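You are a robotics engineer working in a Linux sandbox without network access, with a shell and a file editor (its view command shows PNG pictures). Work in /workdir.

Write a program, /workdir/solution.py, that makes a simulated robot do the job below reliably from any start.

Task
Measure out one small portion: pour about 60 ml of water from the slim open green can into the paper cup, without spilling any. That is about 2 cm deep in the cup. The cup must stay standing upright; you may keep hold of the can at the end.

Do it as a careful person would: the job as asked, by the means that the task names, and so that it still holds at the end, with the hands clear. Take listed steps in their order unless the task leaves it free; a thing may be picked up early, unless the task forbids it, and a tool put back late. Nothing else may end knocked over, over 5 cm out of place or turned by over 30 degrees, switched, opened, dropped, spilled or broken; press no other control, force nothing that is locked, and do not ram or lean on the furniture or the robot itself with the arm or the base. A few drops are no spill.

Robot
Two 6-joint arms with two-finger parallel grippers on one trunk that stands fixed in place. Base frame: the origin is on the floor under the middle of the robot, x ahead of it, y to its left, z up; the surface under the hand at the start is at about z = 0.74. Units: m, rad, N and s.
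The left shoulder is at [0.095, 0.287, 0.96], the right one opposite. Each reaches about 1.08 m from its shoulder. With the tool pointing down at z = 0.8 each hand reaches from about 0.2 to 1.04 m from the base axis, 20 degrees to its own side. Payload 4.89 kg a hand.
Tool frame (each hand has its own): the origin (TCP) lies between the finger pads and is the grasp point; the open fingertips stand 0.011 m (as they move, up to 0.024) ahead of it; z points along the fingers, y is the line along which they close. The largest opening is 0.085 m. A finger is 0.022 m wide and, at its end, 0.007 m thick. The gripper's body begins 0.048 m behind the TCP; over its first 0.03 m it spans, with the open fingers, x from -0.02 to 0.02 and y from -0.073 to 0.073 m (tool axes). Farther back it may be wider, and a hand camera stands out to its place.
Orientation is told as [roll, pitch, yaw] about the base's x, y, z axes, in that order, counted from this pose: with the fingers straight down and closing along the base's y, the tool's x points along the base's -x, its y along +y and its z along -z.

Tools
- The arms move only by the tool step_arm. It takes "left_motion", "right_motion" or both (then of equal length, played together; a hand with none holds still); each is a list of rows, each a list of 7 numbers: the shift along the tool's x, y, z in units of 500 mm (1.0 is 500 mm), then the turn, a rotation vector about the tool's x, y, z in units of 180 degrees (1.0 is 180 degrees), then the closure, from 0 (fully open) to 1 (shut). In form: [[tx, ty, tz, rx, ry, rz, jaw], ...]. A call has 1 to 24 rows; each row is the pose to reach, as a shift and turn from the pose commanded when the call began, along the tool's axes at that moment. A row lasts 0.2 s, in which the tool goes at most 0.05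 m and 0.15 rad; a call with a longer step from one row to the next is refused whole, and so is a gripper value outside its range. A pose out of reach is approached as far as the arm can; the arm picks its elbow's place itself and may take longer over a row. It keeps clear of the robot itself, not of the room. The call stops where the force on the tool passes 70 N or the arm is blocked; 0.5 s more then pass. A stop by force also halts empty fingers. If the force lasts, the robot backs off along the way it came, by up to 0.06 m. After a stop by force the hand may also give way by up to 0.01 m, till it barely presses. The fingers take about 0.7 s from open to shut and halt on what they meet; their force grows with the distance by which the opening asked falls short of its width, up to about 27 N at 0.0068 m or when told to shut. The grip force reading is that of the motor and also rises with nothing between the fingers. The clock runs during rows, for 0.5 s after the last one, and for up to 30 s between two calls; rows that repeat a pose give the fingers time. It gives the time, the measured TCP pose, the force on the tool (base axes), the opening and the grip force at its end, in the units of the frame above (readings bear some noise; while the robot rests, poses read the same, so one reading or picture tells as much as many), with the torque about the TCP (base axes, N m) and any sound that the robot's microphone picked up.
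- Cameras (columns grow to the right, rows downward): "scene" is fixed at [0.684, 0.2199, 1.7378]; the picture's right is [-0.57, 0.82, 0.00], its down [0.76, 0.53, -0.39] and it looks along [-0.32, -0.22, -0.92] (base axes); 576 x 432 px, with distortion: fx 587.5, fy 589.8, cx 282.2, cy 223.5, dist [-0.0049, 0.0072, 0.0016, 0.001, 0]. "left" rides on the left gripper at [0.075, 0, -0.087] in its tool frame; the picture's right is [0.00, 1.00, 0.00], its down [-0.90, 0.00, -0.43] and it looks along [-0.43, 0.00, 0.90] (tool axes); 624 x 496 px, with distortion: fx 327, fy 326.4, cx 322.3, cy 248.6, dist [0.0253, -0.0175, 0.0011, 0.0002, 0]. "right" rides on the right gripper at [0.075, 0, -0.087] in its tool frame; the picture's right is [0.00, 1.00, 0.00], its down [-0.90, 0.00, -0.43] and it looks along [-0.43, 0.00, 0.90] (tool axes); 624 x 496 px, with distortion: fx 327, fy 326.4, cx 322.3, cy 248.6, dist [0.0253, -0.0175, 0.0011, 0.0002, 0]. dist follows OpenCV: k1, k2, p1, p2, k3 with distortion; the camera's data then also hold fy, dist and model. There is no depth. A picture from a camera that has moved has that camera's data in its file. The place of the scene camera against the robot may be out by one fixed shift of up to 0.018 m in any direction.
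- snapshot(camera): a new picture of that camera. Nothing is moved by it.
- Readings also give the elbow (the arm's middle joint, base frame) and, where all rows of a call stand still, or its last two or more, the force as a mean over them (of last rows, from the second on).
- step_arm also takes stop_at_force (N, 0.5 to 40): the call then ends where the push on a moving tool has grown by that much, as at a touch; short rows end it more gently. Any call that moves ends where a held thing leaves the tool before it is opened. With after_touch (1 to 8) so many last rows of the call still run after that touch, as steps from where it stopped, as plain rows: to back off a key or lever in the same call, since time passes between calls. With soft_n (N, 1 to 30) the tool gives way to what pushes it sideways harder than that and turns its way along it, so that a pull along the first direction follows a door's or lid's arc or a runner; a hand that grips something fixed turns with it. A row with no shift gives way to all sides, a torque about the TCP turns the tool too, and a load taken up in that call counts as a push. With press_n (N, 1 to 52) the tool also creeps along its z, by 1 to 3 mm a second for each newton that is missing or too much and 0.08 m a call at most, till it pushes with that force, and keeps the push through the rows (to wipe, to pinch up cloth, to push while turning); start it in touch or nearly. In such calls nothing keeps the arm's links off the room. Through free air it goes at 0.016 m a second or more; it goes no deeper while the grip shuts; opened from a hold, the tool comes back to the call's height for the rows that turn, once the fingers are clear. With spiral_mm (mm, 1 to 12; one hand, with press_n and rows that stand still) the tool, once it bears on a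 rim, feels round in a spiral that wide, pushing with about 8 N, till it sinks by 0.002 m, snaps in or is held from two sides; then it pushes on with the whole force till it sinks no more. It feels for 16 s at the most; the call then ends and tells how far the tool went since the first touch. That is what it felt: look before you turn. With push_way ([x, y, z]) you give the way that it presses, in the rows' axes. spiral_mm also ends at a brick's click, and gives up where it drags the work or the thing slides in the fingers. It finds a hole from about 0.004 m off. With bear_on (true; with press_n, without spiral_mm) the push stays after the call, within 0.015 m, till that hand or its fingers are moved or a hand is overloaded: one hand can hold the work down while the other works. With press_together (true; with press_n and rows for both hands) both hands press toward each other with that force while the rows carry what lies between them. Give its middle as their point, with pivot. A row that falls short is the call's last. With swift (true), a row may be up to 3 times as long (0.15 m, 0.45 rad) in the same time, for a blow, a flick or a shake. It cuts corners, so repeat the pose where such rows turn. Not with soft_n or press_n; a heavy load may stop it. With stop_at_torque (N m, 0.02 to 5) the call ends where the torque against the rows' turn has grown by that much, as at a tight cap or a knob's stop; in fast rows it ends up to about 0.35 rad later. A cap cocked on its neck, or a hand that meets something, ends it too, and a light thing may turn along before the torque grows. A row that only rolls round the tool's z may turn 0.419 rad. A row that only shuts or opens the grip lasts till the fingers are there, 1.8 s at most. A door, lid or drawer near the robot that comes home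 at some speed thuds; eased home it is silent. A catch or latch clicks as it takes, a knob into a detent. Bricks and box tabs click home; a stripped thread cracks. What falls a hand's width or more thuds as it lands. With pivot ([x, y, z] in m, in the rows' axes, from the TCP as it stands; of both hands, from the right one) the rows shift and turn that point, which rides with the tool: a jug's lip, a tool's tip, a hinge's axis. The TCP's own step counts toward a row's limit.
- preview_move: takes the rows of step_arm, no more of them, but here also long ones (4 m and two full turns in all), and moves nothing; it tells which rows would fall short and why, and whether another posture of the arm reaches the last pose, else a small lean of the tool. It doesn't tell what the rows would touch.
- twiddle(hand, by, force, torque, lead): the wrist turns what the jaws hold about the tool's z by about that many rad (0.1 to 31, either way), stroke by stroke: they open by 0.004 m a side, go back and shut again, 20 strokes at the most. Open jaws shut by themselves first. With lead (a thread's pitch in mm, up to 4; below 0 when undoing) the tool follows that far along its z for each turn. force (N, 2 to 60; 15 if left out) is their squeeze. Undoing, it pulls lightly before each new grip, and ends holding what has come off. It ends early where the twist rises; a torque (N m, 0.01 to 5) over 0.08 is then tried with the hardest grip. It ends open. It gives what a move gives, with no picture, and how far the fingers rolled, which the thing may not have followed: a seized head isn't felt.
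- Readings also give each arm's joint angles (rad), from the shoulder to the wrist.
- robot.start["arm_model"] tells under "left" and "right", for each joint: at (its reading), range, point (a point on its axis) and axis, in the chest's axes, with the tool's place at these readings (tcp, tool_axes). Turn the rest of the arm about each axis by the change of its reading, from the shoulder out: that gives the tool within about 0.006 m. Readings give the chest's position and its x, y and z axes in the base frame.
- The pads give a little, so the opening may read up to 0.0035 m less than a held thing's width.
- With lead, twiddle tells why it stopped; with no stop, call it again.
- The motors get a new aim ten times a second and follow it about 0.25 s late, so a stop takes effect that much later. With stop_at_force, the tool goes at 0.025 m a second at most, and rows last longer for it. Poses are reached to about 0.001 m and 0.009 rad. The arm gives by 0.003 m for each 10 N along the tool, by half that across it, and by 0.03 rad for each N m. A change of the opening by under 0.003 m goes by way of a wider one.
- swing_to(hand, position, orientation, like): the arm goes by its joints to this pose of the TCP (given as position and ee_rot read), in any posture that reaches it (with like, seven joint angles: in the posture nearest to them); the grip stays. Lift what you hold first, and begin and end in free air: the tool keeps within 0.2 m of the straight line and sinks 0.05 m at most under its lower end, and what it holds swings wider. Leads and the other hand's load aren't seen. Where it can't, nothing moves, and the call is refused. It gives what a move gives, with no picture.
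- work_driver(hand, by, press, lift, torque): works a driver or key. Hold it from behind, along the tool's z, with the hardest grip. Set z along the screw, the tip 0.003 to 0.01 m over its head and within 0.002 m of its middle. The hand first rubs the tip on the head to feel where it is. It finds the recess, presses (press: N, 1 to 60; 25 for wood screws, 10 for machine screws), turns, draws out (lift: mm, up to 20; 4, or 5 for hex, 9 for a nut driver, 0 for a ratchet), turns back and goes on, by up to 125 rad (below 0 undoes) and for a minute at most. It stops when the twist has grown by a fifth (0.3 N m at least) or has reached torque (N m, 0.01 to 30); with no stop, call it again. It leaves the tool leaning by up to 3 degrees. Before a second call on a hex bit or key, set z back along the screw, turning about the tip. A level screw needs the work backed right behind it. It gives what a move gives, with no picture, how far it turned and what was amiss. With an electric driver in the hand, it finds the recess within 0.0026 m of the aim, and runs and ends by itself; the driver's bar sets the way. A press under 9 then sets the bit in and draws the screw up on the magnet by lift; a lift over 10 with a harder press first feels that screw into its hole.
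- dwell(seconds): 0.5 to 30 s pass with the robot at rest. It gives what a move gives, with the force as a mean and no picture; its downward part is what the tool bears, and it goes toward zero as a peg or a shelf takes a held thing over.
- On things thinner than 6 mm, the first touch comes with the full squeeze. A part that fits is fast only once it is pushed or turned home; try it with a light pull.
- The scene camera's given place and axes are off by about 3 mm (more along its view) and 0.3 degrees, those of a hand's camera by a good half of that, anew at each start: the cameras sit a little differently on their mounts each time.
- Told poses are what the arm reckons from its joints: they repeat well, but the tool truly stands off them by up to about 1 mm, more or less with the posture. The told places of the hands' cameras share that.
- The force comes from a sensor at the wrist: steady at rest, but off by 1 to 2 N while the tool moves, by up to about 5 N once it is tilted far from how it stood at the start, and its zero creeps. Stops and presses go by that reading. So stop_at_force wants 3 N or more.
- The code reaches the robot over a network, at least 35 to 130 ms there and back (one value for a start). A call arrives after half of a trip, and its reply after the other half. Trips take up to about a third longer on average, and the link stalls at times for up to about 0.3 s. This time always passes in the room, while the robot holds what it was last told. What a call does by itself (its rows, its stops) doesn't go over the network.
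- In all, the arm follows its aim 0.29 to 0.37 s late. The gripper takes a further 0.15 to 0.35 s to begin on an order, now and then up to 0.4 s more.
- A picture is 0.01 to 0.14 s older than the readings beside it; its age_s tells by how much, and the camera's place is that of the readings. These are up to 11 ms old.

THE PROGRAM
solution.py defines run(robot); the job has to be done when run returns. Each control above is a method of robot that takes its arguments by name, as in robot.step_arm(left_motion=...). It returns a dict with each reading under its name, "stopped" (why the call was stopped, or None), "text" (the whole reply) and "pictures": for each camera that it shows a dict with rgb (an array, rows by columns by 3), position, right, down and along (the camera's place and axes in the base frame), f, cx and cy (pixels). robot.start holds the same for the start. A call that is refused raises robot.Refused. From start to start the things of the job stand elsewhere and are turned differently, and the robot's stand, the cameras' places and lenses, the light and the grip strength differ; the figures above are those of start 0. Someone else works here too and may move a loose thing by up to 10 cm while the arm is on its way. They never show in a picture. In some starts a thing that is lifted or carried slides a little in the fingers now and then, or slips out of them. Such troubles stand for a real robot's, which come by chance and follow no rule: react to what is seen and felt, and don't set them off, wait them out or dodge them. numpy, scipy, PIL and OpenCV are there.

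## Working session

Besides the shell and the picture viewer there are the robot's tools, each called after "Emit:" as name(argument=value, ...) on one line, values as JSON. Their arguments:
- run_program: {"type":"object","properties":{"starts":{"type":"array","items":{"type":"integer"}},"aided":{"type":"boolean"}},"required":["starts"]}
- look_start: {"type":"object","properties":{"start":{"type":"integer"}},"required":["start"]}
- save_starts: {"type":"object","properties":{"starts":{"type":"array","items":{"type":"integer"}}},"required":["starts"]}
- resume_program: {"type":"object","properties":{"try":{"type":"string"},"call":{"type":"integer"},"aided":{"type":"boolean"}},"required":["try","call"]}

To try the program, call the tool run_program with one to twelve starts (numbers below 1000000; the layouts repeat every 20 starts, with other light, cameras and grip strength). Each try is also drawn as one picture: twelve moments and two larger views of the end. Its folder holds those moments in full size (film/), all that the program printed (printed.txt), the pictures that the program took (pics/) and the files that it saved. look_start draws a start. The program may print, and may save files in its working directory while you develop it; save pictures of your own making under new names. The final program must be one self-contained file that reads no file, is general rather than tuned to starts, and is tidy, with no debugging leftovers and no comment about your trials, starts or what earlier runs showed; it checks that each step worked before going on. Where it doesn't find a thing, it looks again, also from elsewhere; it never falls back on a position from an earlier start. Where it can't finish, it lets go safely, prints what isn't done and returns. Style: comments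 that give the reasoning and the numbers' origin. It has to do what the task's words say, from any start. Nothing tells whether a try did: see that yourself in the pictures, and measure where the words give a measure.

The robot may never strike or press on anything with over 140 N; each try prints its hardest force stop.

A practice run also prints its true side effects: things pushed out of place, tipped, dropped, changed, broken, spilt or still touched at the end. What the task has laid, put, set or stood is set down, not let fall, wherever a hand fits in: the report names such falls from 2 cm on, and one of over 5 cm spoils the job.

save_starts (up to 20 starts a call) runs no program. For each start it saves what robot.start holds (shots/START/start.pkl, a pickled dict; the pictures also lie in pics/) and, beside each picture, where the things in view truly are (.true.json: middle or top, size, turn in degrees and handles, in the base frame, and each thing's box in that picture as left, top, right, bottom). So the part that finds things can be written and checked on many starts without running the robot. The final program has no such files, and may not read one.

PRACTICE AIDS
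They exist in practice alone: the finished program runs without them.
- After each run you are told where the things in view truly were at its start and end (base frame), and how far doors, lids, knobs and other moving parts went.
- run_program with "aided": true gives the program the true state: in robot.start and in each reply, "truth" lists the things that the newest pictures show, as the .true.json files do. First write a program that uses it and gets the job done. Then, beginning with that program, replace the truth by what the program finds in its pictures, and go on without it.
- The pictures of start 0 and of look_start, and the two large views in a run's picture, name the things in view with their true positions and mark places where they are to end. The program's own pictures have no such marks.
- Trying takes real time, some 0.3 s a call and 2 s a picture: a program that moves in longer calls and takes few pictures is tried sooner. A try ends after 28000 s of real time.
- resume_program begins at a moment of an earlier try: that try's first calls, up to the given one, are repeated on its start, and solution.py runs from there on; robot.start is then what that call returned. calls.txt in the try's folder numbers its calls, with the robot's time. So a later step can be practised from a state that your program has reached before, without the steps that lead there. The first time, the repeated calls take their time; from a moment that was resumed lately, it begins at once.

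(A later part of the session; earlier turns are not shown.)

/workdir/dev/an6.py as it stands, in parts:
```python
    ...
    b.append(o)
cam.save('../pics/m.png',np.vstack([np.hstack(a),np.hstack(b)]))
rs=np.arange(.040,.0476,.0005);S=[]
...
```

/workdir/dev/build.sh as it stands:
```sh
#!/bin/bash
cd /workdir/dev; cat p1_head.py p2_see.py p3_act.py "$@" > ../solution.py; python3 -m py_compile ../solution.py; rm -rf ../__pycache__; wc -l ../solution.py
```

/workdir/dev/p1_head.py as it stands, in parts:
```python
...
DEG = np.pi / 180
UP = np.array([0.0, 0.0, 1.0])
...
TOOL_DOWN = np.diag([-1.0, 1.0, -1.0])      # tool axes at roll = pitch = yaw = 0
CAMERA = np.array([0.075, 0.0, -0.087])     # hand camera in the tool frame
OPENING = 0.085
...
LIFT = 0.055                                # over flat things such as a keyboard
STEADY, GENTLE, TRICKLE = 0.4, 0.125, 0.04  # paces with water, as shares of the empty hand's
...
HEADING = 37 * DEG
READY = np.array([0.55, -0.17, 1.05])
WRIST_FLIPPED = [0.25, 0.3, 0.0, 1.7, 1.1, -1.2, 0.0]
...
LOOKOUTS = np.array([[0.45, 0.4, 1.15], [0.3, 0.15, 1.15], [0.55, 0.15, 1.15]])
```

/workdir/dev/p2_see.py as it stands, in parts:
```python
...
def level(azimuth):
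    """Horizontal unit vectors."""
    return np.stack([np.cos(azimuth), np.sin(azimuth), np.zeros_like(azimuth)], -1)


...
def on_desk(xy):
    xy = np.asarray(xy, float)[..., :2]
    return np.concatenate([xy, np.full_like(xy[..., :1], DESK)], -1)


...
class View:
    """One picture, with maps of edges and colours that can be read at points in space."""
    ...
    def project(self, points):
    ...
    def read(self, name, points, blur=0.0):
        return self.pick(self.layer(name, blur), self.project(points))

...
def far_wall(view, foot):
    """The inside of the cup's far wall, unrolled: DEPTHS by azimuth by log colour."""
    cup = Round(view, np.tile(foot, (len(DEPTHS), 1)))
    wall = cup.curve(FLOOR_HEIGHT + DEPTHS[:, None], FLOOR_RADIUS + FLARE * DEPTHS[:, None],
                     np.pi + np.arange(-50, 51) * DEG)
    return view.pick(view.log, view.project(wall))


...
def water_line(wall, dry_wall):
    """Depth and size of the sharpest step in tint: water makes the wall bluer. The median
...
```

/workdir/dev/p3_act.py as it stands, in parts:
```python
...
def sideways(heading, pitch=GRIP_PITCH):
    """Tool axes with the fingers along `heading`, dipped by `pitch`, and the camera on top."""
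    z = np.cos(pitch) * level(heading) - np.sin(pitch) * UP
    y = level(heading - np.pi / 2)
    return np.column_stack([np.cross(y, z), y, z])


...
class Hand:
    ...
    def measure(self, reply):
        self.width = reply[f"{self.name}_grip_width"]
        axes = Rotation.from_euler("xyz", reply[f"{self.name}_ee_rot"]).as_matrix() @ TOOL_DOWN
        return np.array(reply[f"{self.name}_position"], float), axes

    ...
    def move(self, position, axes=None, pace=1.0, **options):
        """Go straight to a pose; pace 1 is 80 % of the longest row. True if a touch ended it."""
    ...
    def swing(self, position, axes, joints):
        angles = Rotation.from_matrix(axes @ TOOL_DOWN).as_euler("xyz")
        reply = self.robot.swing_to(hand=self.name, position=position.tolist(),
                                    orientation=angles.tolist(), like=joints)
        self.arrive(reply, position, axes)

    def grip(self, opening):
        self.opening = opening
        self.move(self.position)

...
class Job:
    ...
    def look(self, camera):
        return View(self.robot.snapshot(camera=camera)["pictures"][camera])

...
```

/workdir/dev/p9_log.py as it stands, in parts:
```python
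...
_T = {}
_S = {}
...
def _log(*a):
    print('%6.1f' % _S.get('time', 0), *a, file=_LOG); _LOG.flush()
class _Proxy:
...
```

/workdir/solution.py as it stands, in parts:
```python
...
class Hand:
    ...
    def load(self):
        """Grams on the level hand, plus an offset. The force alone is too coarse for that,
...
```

```bash
cd /workdir/runs; for s in 4 1; do echo == $s; grep -vE "check_cup|likely|sleeve" 009_start$s/log.txt | cut -c1-200; done; echo == 13; grep -vE "check_cup|likely|sleeve" 009_start13/log.txt | cut -c1-140 | head -36
```

```text
== 4
   8.8 #5 inspect_can can_score [ 0.6635 -0.0286] d [-2.5  4.8] score 0.46
   8.8 #5 hole 137 0.56
  14.6 #9 watch_cup cup_score [0.3248 0.0659] d [-10.6  -1.9] score 0.76
  16.9 #11 reach_for_can can_score [ 0.6629 -0.0289] d [-0.6 -0.3] score 0.56
  18.5 #13 reach_for_can can_score [ 0.6625 -0.0289] d [-0.4 -0. ] score 0.72
  20.0 #15 reach_for_can can_score [ 0.6627 -0.0293] d [ 0.2 -0.4] score 0.59
  21.3 #17 reach_for_can can_score [ 0.6622 -0.0299] d [-0.5 -0.6] score 0.58
  22.8 #19 reach_for_can can_score [ 0.6637 -0.0284] d [1.5 1.5] score 0.47
  32.9 #26 held [73.4 -1.3 -5. ] score 0.72 w 0.054 F 17.2 tilt 0.12
  41.9 #34 held [36.   0.7  5. ] score 0.33 w 0.052 F 11.9 tilt 0.23
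  48.4 STOP stopped in row 4 (right hand): the force on the tool changed by as much as was asked; the commanded pose now lies on the row's line, as far along as the tool got [0.6487, -0.0393, 0.8775]
  51.6 STOP stopped in row 4 (right hand): the force on the tool changed by as much as was asked; the commanded pose now lies on the row's line, as far along as the tool got [0.6493, -0.0382, 0.8804]
== 1
   8.1 #5 inspect_can can_score [ 0.6647 -0.0794] d [2.5 0.4] score 0.46
   8.1 #5 hole 136 0.67
  13.6 #9 watch_cup cup_score [0.437  0.2335] d [ 8.4 -3.1] score 0.75
  15.8 #11 reach_for_can can_score [ 0.6647 -0.0802] d [ 0.  -0.9] score 0.59
  17.5 #13 reach_for_can can_score [ 0.6645 -0.0802] d [-0.2  0. ] score 0.71
  19.1 #15 reach_for_can can_score [ 0.6649 -0.079 ] d [0.4 1.3] score 0.58
  20.4 #17 reach_for_can can_score [ 0.669  -0.0724] d [4.1 6.6] score 0.58
  21.9 #19 reach_for_can can_score [ 0.6661 -0.0774] d [-2.9 -5. ] score 0.46
  31.0 #26 held [ 75.4  -0.3 -18.9] score 0.62 w 0.0543 F 17.2 tilt 0.26
  39.5 #34 held [ 74.8  -1.  -18.5] score 0.57 w 0.054 F 15.6 tilt 0.07
  41.4 #37 held [ 74.8  -1.  -18.5] score 0.58 w 0.054 F 15.6 tilt 0.07
  47.8 #40 held [72.5  1.5 19. ] score 0.38 w 0.054 F 15.9 tilt 65.65
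  62.3 STOP stopped in row 13 (right hand): the force on the tool changed by as much as was asked; the commanded pose now lies on the row's line, as far along as the tool got [0.6376, -0.0973, 0.8222]
  69.1 #53 inspect_can can_score [ 0.6275 -0.1056] d [-1.2  7.5] score 0.44
  69.1 #53 hole 137 0.45
  71.4 #55 reach_for_can can_score [ 0.6278 -0.105 ] d [0.2 0.6] score 0.56
  73.1 #57 reach_for_can can_score [ 0.6275 -0.1052] d [-0.2 -0.3] score 0.74
  74.5 #59 reach_for_can can_score [ 0.6275 -0.1049] d [0.  0.4] score 0.63
  75.8 #61 reach_for_can can_score [ 0.631  -0.0986] d [3.5 6.2] score 0.64
  77.3 #63 reach_for_can can_score [ 0.6279 -0.1017] d [-3.1 -3.1] score 0.48
  87.0 #70 held [61.9 -0.8  6.8] score 0.45 w 0.0524 F 12.2 tilt 0.40
  91.2 STOP stopped in row 4 (right hand): the force on the tool changed by as much as was asked; the commanded pose now lies on the row's line, as far along as the tool got [0.6105, -0.1162, 0.8684]
  94.2 STOP stopped in row 3 (right hand): the force on the tool changed by as much as was asked; the commanded pose now lies on the row's line, as far along as the tool got [0.6107, -0.1162, 0.8648]
== 13
   8.8 #5 inspect_can can_score [ 0.6628 -0.0798] d [-1.2  1.3] score 0.47
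   8.8 #5 hole 131 0.69
  14.4 #9 watch_cup cup_score [0.4414 0.1168] d [ 5.4 -1. ] score 0.79
  16.5 #11 reach_for_can can_score [ 0.6624 -0.0816] d [-0.4 -1.9] score 0.58
  18.2 #13 reach_for_can can_score [ 0.6653 -0.0813] d [2.9 0.4] score 0.60
  19.8 #15 reach_for_can can_score [ 0.6746 -0.0719] d [9.4 9.4] score 0.47
  27.0 #23 inspect_can can_score [ 0.6629 -0.0798] d [0.6 2.1] score 0.47
  27.0 #23 hole 133 0.67
  29.5 #25 reach_for_can can_score [ 0.6629 -0.0814] d [ 0.  -1.6] score 0.58
  31.3 #27 reach_for_can can_score [ 0.6629 -0.081 ] d [0.  0.4] score 0.62
  32.8 #29 reach_for_can can_score [ 0.6626 -0.0816] d [-0.2 -0.6] score 0.50
  34.2 #31 reach_for_can can_score [ 0.6714 -0.0735] d [8.7 8.1] score 0.50
  40.8 #39 inspect_can can_score [ 0.6629 -0.0799] d [ 0.6 -2.1] score 0.47
  40.8 #39 hole 132 0.69
  42.9 #41 reach_for_can can_score [ 0.6626 -0.082 ] d [-0.3 -2.1] score 0.58
  44.6 #43 reach_for_can can_score [ 0.6649 -0.0816] d [2.3 0.4] score 0.62
  46.2 #45 reach_for_can can_score [ 0.672  -0.0704] d [ 7.1 11.2] score 0.48
  53.0 #53 inspect_can can_score [ 0.6629 -0.08  ] d [0.6 1.9] score 0.46
  53.0 #53 hole 131 0.69
  55.3 #55 reach_for_can can_score [ 0.6626 -0.0816] d [-0.2 -1.6] score 0.57
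  57.1 #57 reach_for_can can_score [ 0.6649 -0.0814] d [2.2 0.3] score 0.62
  58.6 #59 reach_for_can can_score [ 0.6739 -0.0753] d [9.  6.1] score 0.45
  65.4 #67 inspect_can can_score [ 0.6624 -0.0798] d [0.2 2.1] score 0.46
  65.4 #67 hole 131 0.67
  67.5 #69 reach_for_can can_score [ 0.6627 -0.0816] d [ 0.4 -1.9] score 0.58
  69.2 #71 reach_for_can can_score [ 0.6631 -0.0806] d [0.4 1. ] score 0.62
  70.8 #73 reach_for_can can_score [ 0.674  -0.0731] d [10.9  7.5] score 0.48
  77.4 #81 inspect_can can_score [ 0.6631 -0.0803] d [0.9 1.3] score 0.46
  77.4 #81 hole 131 0.67
  79.6 #83 reach_for_can can_score [ 0.6628 -0.0813] d [-0.4 -1. ] score 0.59
  81.3 #85 reach_for_can can_score [ 0.6653 -0.0813] d [2.5 0. ] score 0.62
  82.9 #87 reach_for_can can_score [ 0.6713 -0.0712] d [ 6. 10.] score 0.48
  89.6 #95 inspect_can can_score [ 0.6629 -0.0798] d [0.6 2.1] score 0.47
  89.6 #95 hole 130 0.70
  91.8 #97 reach_for_can can_score [ 0.6623 -0.0816] d [-0.6 -1.9] score 0.57
  93.5 #99 reach_for_can can_score [ 0.665  -0.0819] d [ 2.8 -0.3] score 0.61
```

```bash
cd /workdir/runs; grep -E "held|STOP" 009_start9/log.txt | cut -c1-110;  echo; grep -E "held|STOP" 009_start17/log.txt | head -8| cut -c1-110; grep LINE 009_start12/log.txt | cut -c1-100; grep -E "watch" 009_start14/log.txt; ls 009_start1/pics/*.png | xargs -n1 basename | tr '\n' ' '; ls 009_start13/pics/*.png | xargs -n1 basename | head -12| tr '\n' ' '; cat ../dev/mont.py
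```

```text
  35.0 #30 held [36.6 -1.  -6.8] score 0.69 w 0.0524 F 7.7 tilt 0.23
  40.2 STOP stopped in row 8 (right hand): the force on the tool changed by as much as was asked; the commande
  64.7 #58 held [59.5  1.   9.2] score 0.30 w 0.052 F 6.3 tilt 0.09
  71.3 STOP stopped in row 15 (right hand): the force on the tool changed by as much as was asked; the command
 108.7 #101 held [30.6  0.   8. ] score 0.37 w 0.052 F 7.5 tilt 0.41
 113.9 STOP stopped in row 9 (right hand): the force on the tool changed by as much as was asked; the commande
 148.6 #140 held [ 75.  -1. -15.] score 0.71 w 0.054 F 11.1 tilt 0.20
 157.3 #148 held [34.6  1.3 13.3] score 0.31 w 0.052 F 8.2 tilt 0.11
 162.6 STOP stopped in row 10 (right hand): the held thing left the tool; the commanded pose is now the measur

  33.8 #26 held [ 33.1  -1.5 -15.8] score 0.57 w 0.052 F 10.3 tilt 0.04
  39.1 STOP stopped in row 8 (right hand): the force on the tool changed by as much as was asked; the commande
  65.5 #54 held [ 75.6   1.3 -13. ] score 0.43 w 0.0536 F 14.6 tilt 0.22
  74.3 #62 held [ 76.4  -2.7 -18.8] score 0.66 w 0.0536 F 15.0 tilt 0.09
  76.3 #65 held [ 76.2  -2.8 -18.5] score 0.65 w 0.0536 F 14.6 tilt 0.20
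  83.9 #69 held [ 76.2  -2.  -19.6] score 0.65 w 0.0536 F 14.7 tilt 66.91
  86.7 #72 held [ 76.4  -1.1 -19. ] score 0.62 w 0.0536 F 15.2 tilt 66.91
  91.0 #75 held [74.   3.3 19. ] score 0.37 w 0.0536 F 15.0 tilt 77.58
  60.2 #51 LINE depth -5.2 floor -0.7 step 0.023 ml -11.7 tilt 79.05
  65.3 #55 LINE depth 0.3 floor -0.7 step 0.040 ml 2.7 tilt 80.35
  70.3 #59 LINE depth 8.8 floor -0.7 step 0.071 ml 26.2 tilt 81.38
  75.6 #63 LINE depth 14.0 floor -0.7 step 0.074 ml 41.6 tilt 82.57
  80.6 #67 LINE depth 17.5 floor -0.7 step 0.074 ml 52.2 tilt 83.86
  85.7 #71 LINE depth 22.0 floor -0.7 step 0.069 ml 66.4 tilt 85.00
  90.7 #75 LINE depth 26.8 floor -0.7 step 0.080 ml 81.9 tilt 86.89
  95.8 #79 LINE depth 28.3 floor -0.7 step 0.079 ml 86.9 tilt 87.71
 100.5 #83 LINE depth 31.0 floor -0.7 step 0.069 ml 96.2 tilt 88.79
 104.8 #87 LINE depth 31.8 floor -0.7 step 0.073 ml 98.8 tilt 88.79
 109.2 #91 LINE depth 33.3 floor -0.7 step 0.078 ml 104.1 tilt 89.44
 119.6 #96 LINE depth 33.3 floor -0.7 step 0.081 ml 104.1 tilt 0.32
  14.2 #9 watch_cup cup_score [0.2344 0.2656] d [8.8 1.5] score 0.56
  22.2 #17 watch_cup cup_score [0.235  0.2662] d [9.4 2.1] score 0.63
000_left.png 000_right.png 000_scene.png 006_right.png 011_left.png 013_right.png 016_right.png 018_right.png 020_right.png 022_right.png 031_right.png 037_left.png 040_right.png 041_left.png 044_right.png 045_left.png 048_right.png 058_scene.png 059_left.png 060_right.png 063_right.png 066_right.png 068_right.png 070_right.png 072_right.png 075_right.png 083_right.png 000_left.png 000_right.png 000_scene.png 006_right.png 011_left.png 013_right.png 015_right.png 018_right.png 021_scene.png 022_left.png 023_right.png 026_right.png import sys,cv2,numpy as np,os
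def mont(ims,out,cols=3,size=(624,496),labels=None):
    ims=[cv2.resize(m,size,interpolation=cv2.INTER_AREA if m.shape[1]>size[0] else cv2.INTER_CUBIC) for m in ims]
    if labels:
        for m,l in zip(ims,labels): cv2.putText(m,str(l),(4,16),0,0.5,(0,0,255),1,cv2.LINE_AA)
    while len(ims)%cols: ims.append(ims[0]*0)
    cv2.imwrite(out,np.vstack([np.hstack(ims[i:i+cols]) for i in range(0,len(ims),cols)]))
if __name__=='__main__':
    cols=int(sys.argv[1]); sc=float(sys.argv[2]); fs=sys.argv[3:]
    mont([cv2.imread(f) for f in fs],'/workdir/pics/m.png',cols,(int(624*sc),int(496*sc)),[os.path.basename(f) for f in fs])xargs: basename: terminated by signal 13
```

```bash
cd /workdir/runs; a=009_start1/pics; python3 ../dev/mont.py 3 0.75 $a/020_right.png $a/040_right.png $a/048_right.png $a/060_right.png $a/063_right.png $a/083_right.png 009_start13/pics/018_right.png $(ls 009_start4/pics/*right.png | tail -1) $(ls 009_start14/pics/*left.png | sed -n 2p)
```

```text
(no output)
```

View /workdir/pics/m.png

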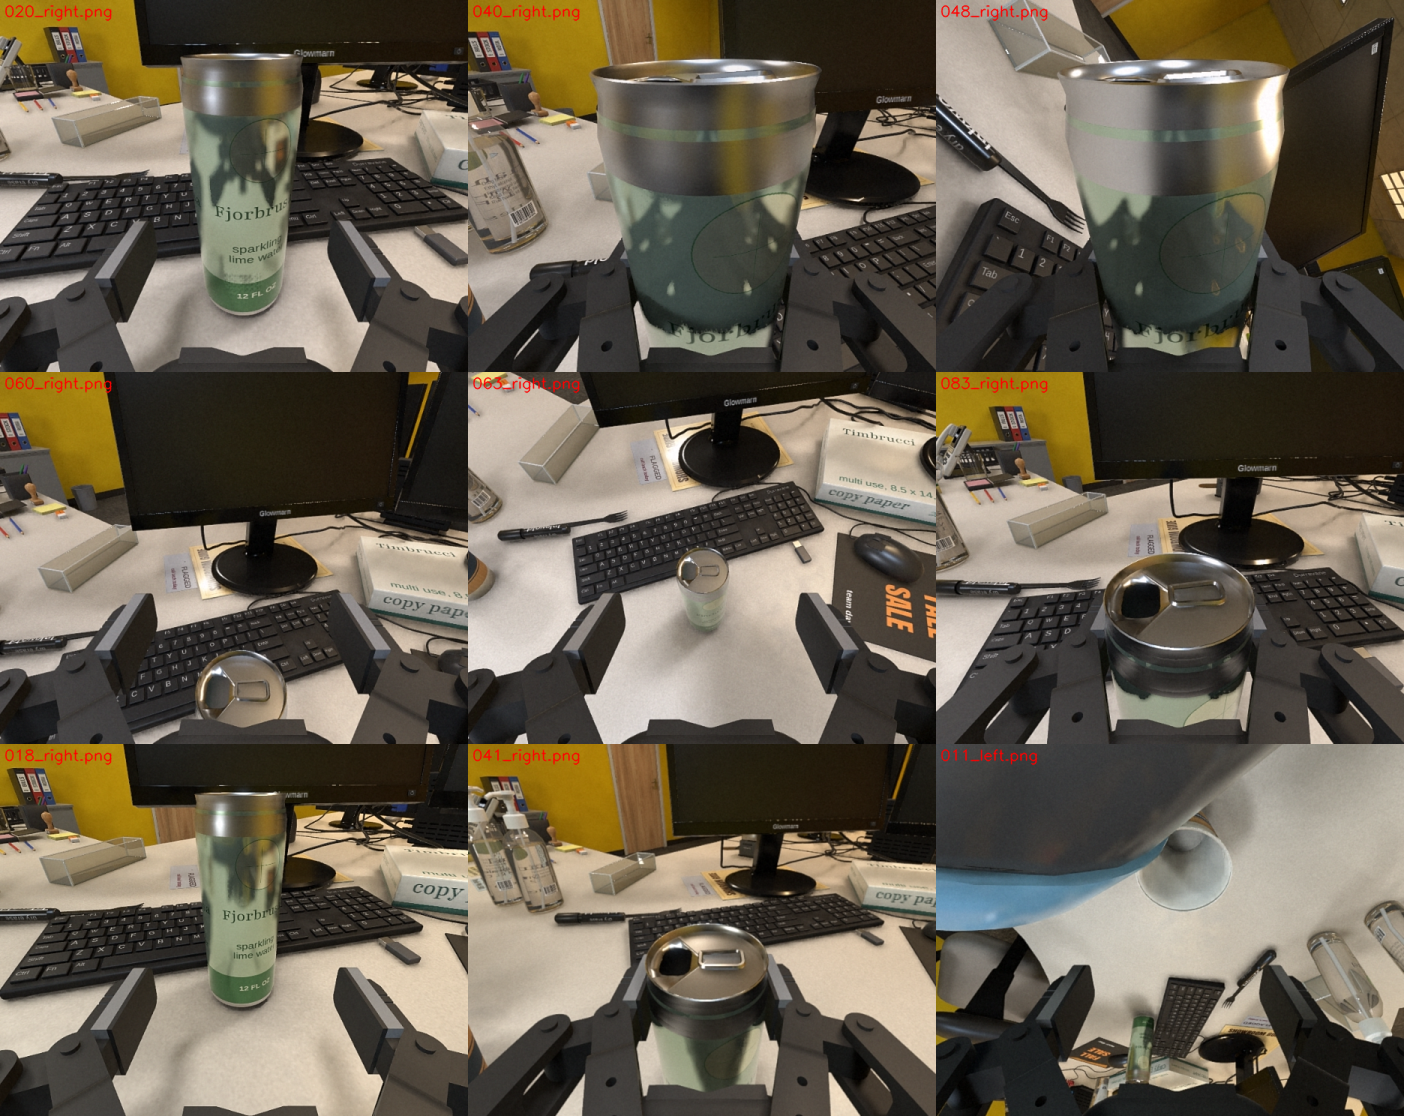

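```bash
cd /workdir/runs; for d in 002_start0 003_start0 004_start0 004_start1 004_start7 004_start13; do echo == $d; grep -n "jaw\['right'\]" $d/solution.py | cut -c1-160 | head -4; python3 - <<E
import pickle,glob
o=[]
for f in sorted(glob.glob('$d/*right.pkl')):
    s=pickle.load(open(f,'rb'))['state']
    if s['right_grip_width']<.08: o.append((s['right_grip_width'],s['right_grip_force']))
print(o[:5])
E
done; python3 - <<E
import pickle,glob
for d in sorted(glob.glob('00[56]_*')):
    L=pickle.load(open(d+'/log.dat','rb')); F=[x[1]['right_grip_force'] for x in L if x[1]['right_grip_width']<.08]; print(d,F[0],max(F),end=' | ')
E
echo; for s in 1 3 4 6 9 12 13 14 17 19; do echo -n "$s: "; grep -oE "w 0\S+ F \S+" 009_start$s/log.txt | head -2 | tr '\n' ' '; echo; done
```

```text
== 002_start0
73:    b.jaw['right']=1.
[(0.0515, 25.0), (0.0515, 24.9)]
== 003_start0
55:    b.jaw['right']=1.
[(0.0521, 24.6), (0.0521, 24.5), (0.0521, 24.6), (0.0521, 24.6), (0.0521, 24.7)]
== 004_start0
62:    b.jaw['right']=1.
[(0.0521, 24.1), (0.0521, 24.4), (0.0496, 23.9), (0.0496, 23.2)]
== 004_start1
62:    b.jaw['right']=1.
[(0.0451, 32.4), (0.0403, 35.2), (0.0, 29.4), (0.0, 28.4)]
== 004_start7
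62:    b.jaw['right']=1.
[(0.0456, 30.3), (0.0456, 28.9), (0.0456, 29.9), (0.0456, 28.9)]
== 004_start13
62:    b.jaw['right']=1.
[(0.0473, 32.7), (0.0473, 30.8), (0.0437, 32.8), (0.0437, 31.6)]
005_start1 6.3 6.7 | 005_start14 5.8 6.2 | 006_start1 12.8 13.5 | 006_start10 11.2 12.0 | 006_start11 11.8 11.8 | 006_start12 11.4 11.4 | 006_start15 19.3 20.0 | 006_start2 13.6 18.7 | 006_start3 11.0 11.6 | 006_start4 11.9 14.4 | 006_start5 7.7 10.3 | 006_start6 11.2 17.2 | 006_start8 15.1 16.0 | 006_start9 8.7 8.7 | 
1: w 0.0543 F 17.2 w 0.054 F 15.6 
3: w 0.0536 F 13.9 w 0.0536 F 13.8 
4: w 0.054 F 17.2 w 0.052 F 11.9 
6: w 0.0536 F 20.1 w 0.0536 F 19.2 
9: w 0.0524 F 7.7 w 0.052 F 6.3 
12: w 0.054 F 13.3 w 0.0535 F 12.1 
13: w 0.0532 F 15.8 w 0.0532 F 15.5 
14: w 0.0528 F 11.2 w 0.0536 F 14.0 
17: w 0.052 F 10.3 w 0.0536 F 14.6 
19: w 0.054 F 15.2 w 0.054 F 15.4 
```

```bash
cd /workdir/dev; cat > x_grip.py <<'E'

def run(robot):
    r=_Proxy(robot); j=Job(r); h=j.right
    C=lambda:np.array(_T['open slim can']['centre'])
    def st(tag):
        p,a=h.measure(_S); _log(tag,np.round((C()-p)@a*1e3),'tilt',_T['open slim can']['tilt'],'z',round(C()[2]-.817,3),'w',_S['right_grip_width'],'F',_S['right_grip_force'])
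        return ((C()-p)@a)[0]
    j.left.move(LOOKOUTS[0],TOOL_DOWN); h.swing(READY,sideways(HEADING,35*DEG),WRIST_FLIPPED); f=level(HEADING)
    for i,F in enumerate((19,19,9,19,9,19,9)):
        j.look('right'); c=on_desk(C())
        if i==0: h.move(c+.215*UP-.09*f,sideways(HEADING)); j.look('right'); h.move(c+.08*UP-.09*f)
        h.move(c+.08*UP+.003*f); j.look('right')
        h.grip(.049); k=_S['right_grip_force']/(h.width-.049); h.grip(h.width-F/k); st(f'--- grip {F} k {k/1e3:.1f}')
        try:
            h.move(h.position+LIFT*UP,pace=GENTLE); j.look('right')
            if st('lift')>-.02:
                h.move(h.position+[-.08,0,0],pace=.2); j.look('right')
                if st('carry')>-.02: h.move(h.position+[.075,0,0],pace=.2); j.look('right'); st('back')
            h.move(h.position-(C()[2]-.818)*UP,pace=GENTLE)
        except Unfinished: st('lost')
        h.grip(OPENING)
E
./build.sh p9_log.py x_grip.py
```

```text
859 ../solution.py
```

Emit:
run_program(starts=[9,17,4], aided=true)

```text
start 9: the program ran to its end; ended at 113 s after 84 calls; force stops 0; side effects: none; picture: runs/010_start9/film.png
truly, at the start (base frame, m): open slim can middle [0.714, -0.08, 0.817], turned -143.0 degrees; paper cup middle [0.41, -0.011, 0.796], turned 87.0 degrees; back sanitizer bottle pump middle [0.579, 0.37, 0.942], slid to -0.0 (shut 0.0, open 0.013); back sanitizer bottle middle [0.583, 0.371, 0.831], turned -160.0 degrees; tick key middle [0.632, 0.13, 0.758], slid to 0.0 (shut 0.0, open 0.003); escape key middle [0.644, 0.148, 0.759], slid to 0.0 (shut 0.0, open 0.003); tab key middle [0.625, 0.111, 0.757], slid to 0.0 (shut 0.0, open 0.003); marker cap middle [0.58, 0.269, 0.75], turned 46.0 degrees; caps key middle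 [0.616, 0.094, 0.756], slid to 0.0 (shut 0.0, open 0.003); marker middle [0.614, 0.235, 0.749], turned 46.0 degrees; one key middle [0.648, 0.119, 0.758], slid to 0.0 (shut 0.0, open 0.003); shift key middle [0.61, 0.076, 0.755], slid to 0.0 (shut 0.0, open 0.003); control key middle [0.591, 0.066, 0.754], slid to 0.0 (shut 0.0, open 0.003); letter q key middle [0.645, 0.098, 0.757], slid to 0.0 (shut 0.0, open 0.003); two key middle [0.663, 0.108, 0.758], slid to 0.0 (shut 0.0, open 0.003); letter a key middle [0.638, 0.08, 0.756], slid to 0.0 (shut 0.0, open 0.003)
truly, at the end (base frame, m): open slim can middle [0.713, -0.074, 0.817], turned -143.0 degrees; paper cup middle [0.41, -0.011, 0.796], turned 87.0 degrees; second alt key middle [0.748, -0.041, 0.754], slid to 0.0 (shut 0.0, open 0.003); system key middle [0.768, -0.055, 0.754], slid to 0.0 (shut 0.0, open 0.003); comma key middle [0.745, -0.016, 0.755], slid to 0.0 (shut 0.0, open 0.003); point key middle [0.761, -0.027, 0.755], slid to 0.0 (shut 0.0, open 0.003); letter m key middle [0.729, -0.006, 0.755], slid to 0.0 (shut 0.0, open 0.003); slash key middle [0.776, -0.038, 0.755], slid to 0.0 (shut 0.0, open 0.003); menu key middle [0.787, -0.068, 0.754], slid to 0.0 (shut 0.0, open 0.003); space key middle [0.689, -0.001, 0.754], slid to 0.0 (shut 0.0, open 0.003); letter n key middle [0.714, 0.005, 0.755], slid to 0.0 (shut 0.0, open 0.003); letter l key middle [0.764, -0.006, 0.756], slid to 0.0 (shut 0.0, open 0.003); letter k key middle [0.748, 0.005, 0.756], slid to 0.0 (shut 0.0, open 0.003); semicolon key middle [0.779, -0.017, 0.756], slid to 0.0 (shut 0.0, open 0.003); letter j key middle [0.732, 0.015, 0.756], slid to 0.0 (shut 0.0, open 0.003); letter b key middle [0.698, 0.016, 0.755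], slid to 0.0 (shut 0.0, open 0.003)
truly, parts that move: back sanitizer bottle pump slides from 0 (shut) to 13 (open) mm: -0 at the start, -0 to -0 on the way, -0 at the end; tick key slides from 0 (shut) to 3 (open) mm: 0 at the start, 0 to 0 on the way, 0 at the end; escape key slides from 0 (shut) to 3 (open) mm: 0 at the start, 0 to 0 on the way, 0 at the end; tab key slides from 0 (shut) to 3 (open) mm: 0 at the start, 0 to 0 on the way, 0 at the end; caps key slides from 0 (shut) to 3 (open) mm: 0 at the start, 0 to 0 on the way, 0 at the end; one key slides from 0 (shut) to 3 (open) mm: 0 at the start, 0 to 0 on the way, 0 at the end; shift key slides from 0 (shut) to 3 (open) mm: 0 at the start, 0 to 0 on the way, 0 at the end; control key slides from 0 (shut) to 3 (open) mm: 0 at the start, 0 to 0 on the way, 0 at the end

start 17: the program ran to its end; ended at 134 s after 92 calls; force stops 0; side effects: none; picture: runs/010_start17/film.png
truly, at the start (base frame, m): open slim can middle [0.664, -0.03, 0.817], turned -143.0 degrees; paper cup middle [0.412, -0.007, 0.796], turned 96.0 degrees; back sanitizer bottle pump middle [0.529, 0.42, 0.942], slid to -0.0 (shut 0.0, open 0.013); front sanitizer bottle pump middle [0.5, 0.511, 0.95], slid to -0.0 (shut 0.0, open 0.013); back sanitizer bottle middle [0.533, 0.421, 0.831], turned -160.0 degrees; escape key middle [0.594, 0.198, 0.759], slid to 0.0 (shut 0.0, open 0.003); marker cap middle [0.53, 0.319, 0.75], turned 46.0 degrees; tick key middle [0.582, 0.18, 0.758], slid to 0.0 (shut 0.0, open 0.003); marker middle [0.564, 0.285, 0.749], turned 46.0 degrees; tab key middle [0.575, 0.161, 0.757], slid to 0.0 (shut 0.0, open 0.003); one key middle [0.598, 0.169, 0.758], slid to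 0.0 (shut 0.0, open 0.003); caps key middle [0.566, 0.144, 0.756], slid to 0.0 (shut 0.0, open 0.003); letter q key middle [0.595, 0.148, 0.757], slid to 0.0 (shut 0.0, open 0.003); function one key middle [0.626, 0.176, 0.759], slid to 0.0 (shut 0.0, open 0.003); two key middle [0.613, 0.158, 0.758], slid to 0.0 (shut 0.0, open 0.003); shift key middle [0.56, 0.126, 0.755], slid to 0.0 (shut 0.0, open 0.003)
truly, at the end (base frame, m): open slim can middle [0.642, -0.019, 0.817], turned -143.0 degrees; paper cup middle [0.412, -0.007, 0.796], turned 96.0 degrees; second alt key middle [0.698, 0.009, 0.754], slid to 0.0 (shut 0.0, open 0.003); space key middle [0.639, 0.049, 0.754], slid to 0.0 (shut 0.0, open 0.003); letter m key middle [0.679, 0.044, 0.755], slid to 0.0 (shut 0.0, open 0.003); comma key middle [0.695, 0.034, 0.755], slid to 0.0 (shut 0.0, open 0.003); letter n key middle [0.664, 0.055, 0.755], slid to 0.0 (shut 0.0, open 0.003); system key middle [0.718, -0.005, 0.754], slid to 0.0 (shut 0.0, open 0.003); point key middle [0.711, 0.023, 0.755], slid to 0.0 (shut 0.0, open 0.003); letter b key middle [0.648, 0.066, 0.755], slid to 0.0 (shut 0.0, open 0.003); slash key middle [0.726, 0.012, 0.755], slid to 0.0 (shut 0.0, open 0.003); letter k key middle [0.698, 0.055, 0.756], slid to 0.0 (shut 0.0, open 0.003); letter j key middle [0.682, 0.065, 0.756], slid to 0.0 (shut 0.0, open 0.003); letter l key middle [0.714, 0.044, 0.756], slid to 0.0 (shut 0.0, open 0.003); letter v key middle [0.632, 0.076, 0.755], slid to 0.0 (shut 0.0, open 0.003); menu key middle [0.737, -0.018, 0.754], slid to 0.0 (shut 0.0, open 0.003)
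truly, parts that move: back sanitizer bottle pump slides from 0 (shut) to 13 (open) mm: -0 at the start, -0 to -0 on the way, -0 at the end; front sanitizer bottle pump slides from 0 (shut) to 13 (open) mm: -0 at the start, -0 to -0 on the way, -0 at the end; escape key slides from 0 (shut) to 3 (open) mm: 0 at the start, 0 to 0 on the way, 0 at the end; tick key slides from 0 (shut) to 3 (open) mm: 0 at the start, 0 to 0 on the way, 0 at the end; tab key slides from 0 (shut) to 3 (open) mm: 0 at the start, 0 to 0 on the way, 0 at the end; one key slides from 0 (shut) to 3 (open) mm: 0 at the start, 0 to 0 on the way, 0 at the end; caps key slides from 0 (shut) to 3 (open) mm: 0 at the start, 0 to 0 on the way, 0 at the end; letter q key slides from 0 (shut) to 3 (open) mm: 0 at the start, 0 to 0 on the way, 0 at the end

start 4: the program ran to its end; ended at 128 s after 92 calls; force stops 0; side effects: none; picture: runs/010_start4/film.png
truly, at the start (base frame, m): open slim can middle [0.664, -0.03, 0.817], turned -143.0 degrees; paper cup middle [0.325, 0.07, 0.796], turned -55.0 degrees; back sanitizer bottle pump middle [0.529, 0.42, 0.942], slid to -0.0 (shut 0.0, open 0.013); front sanitizer bottle pump middle [0.5, 0.511, 0.95], slid to -0.0 (shut 0.0, open 0.013); back sanitizer bottle middle [0.533, 0.421, 0.831], turned -160.0 degrees; marker cap middle [0.53, 0.319, 0.75], turned 46.0 degrees; marker middle [0.564, 0.285, 0.749], turned 46.0 degrees; escape key middle [0.594, 0.198, 0.759], slid to 0.0 (shut 0.0, open 0.003); tick key middle [0.582, 0.18, 0.758], slid to 0.0 (shut 0.0, open 0.003); front sanitizer bottle middle [0.497, 0.509, 0.835], turned 172.0 degrees; tab key middle [0.575, 0.161, 0.757], slid to 0.0 (shut 0.0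, open 0.003); one key middle [0.598, 0.169, 0.758], slid to 0.0 (shut 0.0, open 0.003); caps key middle [0.566, 0.144, 0.756], slid to 0.0 (shut 0.0, open 0.003); function one key middle [0.626, 0.176, 0.759], slid to 0.0 (shut 0.0, open 0.003); letter q key middle [0.595, 0.148, 0.757], slid to 0.0 (shut 0.0, open 0.003); two key middle [0.613, 0.158, 0.758], slid to 0.0 (shut 0.0, open 0.003)
truly, at the end (base frame, m): open slim can middle [0.648, -0.021, 0.817], turned -143.0 degrees; paper cup middle [0.325, 0.07, 0.796], turned -55.0 degrees; second alt key middle [0.698, 0.009, 0.754], slid to 0.0 (shut 0.0, open 0.003); comma key middle [0.695, 0.034, 0.755], slid to 0.0 (shut 0.0, open 0.003); letter m key middle [0.679, 0.044, 0.755], slid to 0.0 (shut 0.0, open 0.003); system key middle [0.718, -0.005, 0.754], slid to 0.0 (shut 0.0, open 0.003); space key middle [0.639, 0.049, 0.754], slid to 0.0 (shut 0.0, open 0.003); point key middle [0.711, 0.023, 0.755], slid to 0.0 (shut 0.0, open 0.003); letter n key middle [0.664, 0.055, 0.755], slid to 0.0 (shut 0.0, open 0.003); slash key middle [0.726, 0.012, 0.755], slid to 0.0 (shut 0.0, open 0.003); letter b key middle [0.648, 0.066, 0.755], slid to 0.0 (shut 0.0, open 0.003); letter k key middle [0.698, 0.055, 0.756], slid to 0.0 (shut 0.0, open 0.003); menu key middle [0.737, -0.018, 0.754], slid to 0.0 (shut 0.0, open 0.003); letter l key middle [0.714, 0.044, 0.756], slid to 0.0 (shut 0.0, open 0.003); letter j key middle [0.682, 0.065, 0.756], slid to 0.0 (shut 0.0, open 0.003); semicolon key middle [0.729, 0.033, 0.756], slid to 0.0 (shut 0.0, open 0.003)
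truly, parts that move: back sanitizer bottle pump slides from 0 (shut) to 13 (open) mm: -0 at the start, -0 to -0 on the way, -0 at the end; front sanitizer bottle pump slides from 0 (shut) to 13 (open) mm: -0 at the start, -0 to -0 on the way, -0 at the end; escape key slides from 0 (shut) to 3 (open) mm: 0 at the start, 0 to 0 on the way, 0 at the end; tick key slides from 0 (shut) to 3 (open) mm: 0 at the start, 0 to 0 on the way, 0 at the end; tab key slides from 0 (shut) to 3 (open) mm: 0 at the start, 0 to 0 on the way, 0 at the end; one key slides from 0 (shut) to 3 (open) mm: 0 at the start, 0 to 0 on the way, 0 at the end; caps key slides from 0 (shut) to 3 (open) mm: 0 at the start, 0 to 0 on the way, 0 at the end; function one key slides from 0 (shut) to 3 (open) mm: 0 at the start, 0 to 0 on the way, 0 at the end
```

```bash
cd /workdir/runs; for d in 010_*; do echo == $d; cut -c1-100 $d/log.txt | tr -s ' ' | sed 's/\. / /g; s/tilt/t/'; done
```

```text
== 010_start17
 14.7 --- grip 19 k 3.3 [-3 -1 -2.] t 0 z 0.001 w 0.0528 F 18.5
 18.6 lift [-56 -1 8.] t 0 z 0.001 w 0.0528 F 17.7
 26.3 --- grip 19 k 3.3 [-3 -1 -2.] t 0 z 0.0 w 0.0536 F 18.9
 29.5 lift [-3 -1 -4.] t 1 z 0.056 w 0.0533 F 17.7
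 32.4 carry [-3 -1 -4.] t 1 z 0.055 w 0.0533 F 17.7
 35.3 back [-3 -1 -4.] t 1 z 0.055 w 0.0533 F 17.6
 45.0 --- grip 9 k 2.9 [-3 -1 -2.] t 0 z 0.0 w 0.0533 F 10.3
 48.1 lift [-8 -1 -4.] t 3 z 0.05 w 0.0528 F 9.3
 51.0 carry [-12 -1 -4.] t 4 z 0.046 w 0.0528 F 9.5
 53.9 back [-12 -1 -4.] t 4 z 0.046 w 0.0528 F 9.1
 64.2 --- grip 19 k 3.2 [-3 -1 -3.] t 0 z 0.0 w 0.0528 F 18.7
 67.3 lift [-3 -1 -3.] t 0 z 0.055 w 0.0528 F 18.7
 70.3 carry [-2 -1 -3.] t 0 z 0.056 w 0.0528 F 18.3
 73.3 back [-2 -1 -3.] t 0 z 0.056 w 0.0528 F 18.6
 83.0 --- grip 9 k 3.2 [-3 -1 -3.] t 0 z 0.0 w 0.0528 F 10.1
 86.1 lift [-3 -1 -3.] t 0 z 0.055 w 0.0528 F 11.2
 89.1 carry [-3 -0 -3.] t 0 z 0.055 w 0.0528 F 10.4
 92.0 back [-2 -1 -2.] t 0 z 0.055 w 0.0528 F 10.2
 101.6 --- grip 19 k 3.4 [-2 -1 -2.] t 0 z 0.001 w 0.0528 F 18.4
 104.7 lift [-2 -1 -3.] t 0 z 0.056 w 0.0528 F 18.7
 107.7 carry [-2 -1 -2.] t 0 z 0.056 w 0.0528 F 18.4
 110.6 back [-3 -1 -2.] t 0 z 0.055 w 0.0528 F 18.7
 120.0 --- grip 9 k 3.4 [-3 -1 -4.] t 0 z 0.0 w 0.0528 F 10.2
 123.1 lift [-3 -1 -3.] t 0 z 0.056 w 0.0528 F 10.2
 126.0 carry [-3 -1 -3.] t 0 z 0.056 w 0.0528 F 10.5
 129.0 back [-6 -0 -4.] t 1 z 0.053 w 0.0528 F 9.9
== 010_start4
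 14.3 --- grip 19 k 3.6 [-2 0 -3.] t 0 z 0.001 w 0.0524 F 21.2
 17.4 lift [-3 -0 -3.] t 0 z 0.055 w 0.0524 F 20.9
 20.2 carry [-3 -0 -3.] t 0 z 0.055 w 0.0524 F 21.0
 23.1 back [-3 -0 -3.] t 0 z 0.055 w 0.0524 F 20.6
 32.5 --- grip 19 k 3.8 [-2 0 -2.] t 0 z 0.001 w 0.0524 F 20.6
 35.5 lift [-2 0 -3.] t 0 z 0.056 w 0.0524 F 20.3
 38.4 carry [-9 -0 -5.] t 3 z 0.05 w 0.0524 F 19.7
 41.2 back [-9 -0 -4.] t 3 z 0.049 w 0.0524 F 20.4
 49.8 --- grip 9 k 3.4 [-3 0 -3.] t 0 z 0.0 w 0.0528 F 11.1
 52.9 lift [-3 0 -3.] t 0 z 0.055 w 0.0528 F 11.8
 55.7 carry [-2 -0 -3.] t 0 z 0.056 w 0.0528 F 11.1
 58.6 back [-3 -0 -3.] t 0 z 0.055 w 0.0528 F 10.8
 67.8 --- grip 19 k 3.6 [-3 -0 -3.] t 0 z 0.0 w 0.0524 F 20.9
 70.9 lift [-2 0 -4.] t 0 z 0.056 w 0.0524 F 20.3
 73.7 carry [-3 -0 -3.] t 0 z 0.055 w 0.0524 F 20.9
 76.6 back [-3 0 -3.] t 0 z 0.055 w 0.0524 F 20.6
 85.8 --- grip 9 k 3.7 [-3 -0 -3.] t 0 z 0.0 w 0.0532 F 8.6
 88.9 lift [-56 0 14.] t 1 z 0.001 w 0.054 F 0.1
 96.6 --- grip 19 k 3.8 [-2 0 -3.] t 0 z 0.001 w 0.0524 F 20.5
 99.9 lift [-2 0 -3.] t 0 z 0.055 w 0.0524 F 20.7
 102.7 carry [-3 0 -3.] t 0 z 0.055 w 0.0524 F 21.2
 105.6 back [-6 1 -3.] t 1 z 0.052 w 0.0524 F 20.5
 115.1 --- grip 9 k 3.5 [-3 0 -3.] t 0 z 0.0 w 0.0532 F 8.7
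 118.2 lift [-3 0 -3.] t 0 z 0.055 w 0.0532 F 9.1
 121.0 carry [-2 -0 -3.] t 0 z 0.056 w 0.0532 F 8.3
 123.9 back [-3 -0 -3.] t 0 z 0.055 w 0.0532 F 8.6
== 010_start9
 13.7 --- grip 19 k 1.9 [-4 2 -3.] t 0 z 0.0 w 0.0528 F 22.1
 16.8 lift [-3 1 -3.] t 0 z 0.055 w 0.0528 F 22.0
 19.6 carry [-3 1 -2.] t 0 z 0.055 w 0.0528 F 22.4
 22.5 back [-3 1 -3.] t 0 z 0.055 w 0.0528 F 22.1
 30.9 --- grip 19 k 2.1 [-2 1 -2.] t 0 z 0.001 w 0.0528 F 21.8
 34.8 lift [-52 1 7.] t 1 z 0.005 w 0.0524 F 23.2
 41.1 --- grip 9 k 2.0 [-3 2 -2.] t 0 z 0.0 w 0.054 F 10.1
 44.8 lift [-46 2 1.] t 0 z 0.012 w 0.0528 F 8.1
 53.2 --- grip 19 k 2.5 [-2 1 -2.] t 0 z 0.001 w 0.0532 F 18.1
 56.3 lift [-2 2 -2.] t 0 z 0.056 w 0.0532 F 18.0
 59.1 carry [-2 1 -1.] t 0 z 0.056 w 0.0532 F 17.9
 62.0 back [-2 1 -2.] t 0 z 0.056 w 0.0532 F 18.6
 70.9 --- grip 9 k 2.2 [-3 1 -3.] t 0 z 0.0 w 0.0532 F 9.5
 74.0 lift [-2 2 -2.] t 0 z 0.056 w 0.0532 F 9.2
 76.8 carry [-4 1 -3.] t 1 z 0.054 w 0.0532 F 8.4
 79.7 back [-4 1 -3.] t 1 z 0.054 w 0.0532 F 8.5
 88.8 --- grip 19 k 2.2 [-3 1 -3.] t 0 z 0.0 w 0.0528 F 22.1
 91.9 lift [-35 1 8.] t 0 z 0.022 w 0.0524 F 18.4
 99.0 --- grip 9 k 2.0 [-2 1 -3.] t 0 z 0.001 w 0.0532 F 8.3
 102.0 lift [-2 2 -3.] t 0 z 0.056 w 0.0532 F 8.0
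 104.9 carry [-2 2 -3.] t 0 z 0.056 w 0.0532 F 7.8
 107.7 back [-2 1 -3.] t 0 z 0.056 w 0.0532 F 8.3
```

```bash
cd /workdir/dev; cat > lib.py <<'E'
exec(open('/workdir/dev/p1_head.py').read()+open('/workdir/dev/p2_see.py').read()+open('/workdir/dev/p3_act.py').read())
import pickle,json,time,sys,glob,re,os
from mont import mont
np.set_printoptions(precision=3,suppress=True,linewidth=170)
def P(f):
    d=json.load(open(f[:-4]+'.json')); d['rgb']=cv2.imread(f)[...,::-1].copy(); return d
def V(f): return View(P(f))
def pics(run,cam): return sorted(glob.glob(f'/workdir/runs/{run}/pics/*_{cam}.png'))
CAMAX=np.array([[0,1,0],[-.9026,0,-.4305],[-.4305,0,.9026]]).T
def tool(v):
    a=v.axes@CAMAX.T; return v.eye-a@CAMERA,a
E
cat > t_lv2.py <<'E'
from lib import *
rows=[]
for run in sys.argv[1:]:
    t=open(f'../runs/{run}/log.txt').read(); cup=on_desk([float(x) for x in re.findall(r'watch_cup cup_score \[(.*?)\]',t)[-1].split()])
    n=t.count('LINE'); fs=pics(run,'left'); dry=far_wall(V(fs[-n-1]),cup); a=[];b=[]
    for f in ([fs[-n-1]]+fs[-n+2:])[:8]:
        v=V(f); w=far_wall(v,cup); d,s=water_line(w,dry); c=v.project(cup+.06*UP).astype(int)
        im=cv2.resize(v.picture['rgb'][c[1]-55:c[1]+55,c[0]-55:c[0]+55,::-1],(190,190),interpolation=cv2.INTER_CUBIC); im=cv2.normalize(im,None,0,255,cv2.NORM_MINMAX)
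        ch=cv2.GaussianBlur((w-dry)[...,2]-(w-dry)[...,0],(0,0),2); ch-=np.median(ch[-40:]); g=cv2.applyColorMap(np.clip(ch*1500+60,0,255).astype(np.uint8),cv2.COLORMAP_TURBO); g=cv2.resize(g,(190,108))
        y=int((d+.008)/.0005); cv2.line(g,(0,y),(25,y),(255,255,255),1); cv2.putText(im,'%.1f %.2f'%(d*1e3,s),(2,14),0,.5,(0,0,255),1)
        a.append(np.vstack([im,g]))
    while len(a)<8: a.append(a[0]*0)
    rows.append(np.hstack(a))
cv2.imwrite('../pics/m.png',np.vstack(rows))
E
python3 t_lv2.py 009_start3 009_start6 009_start19
```

```text
(no output)
```

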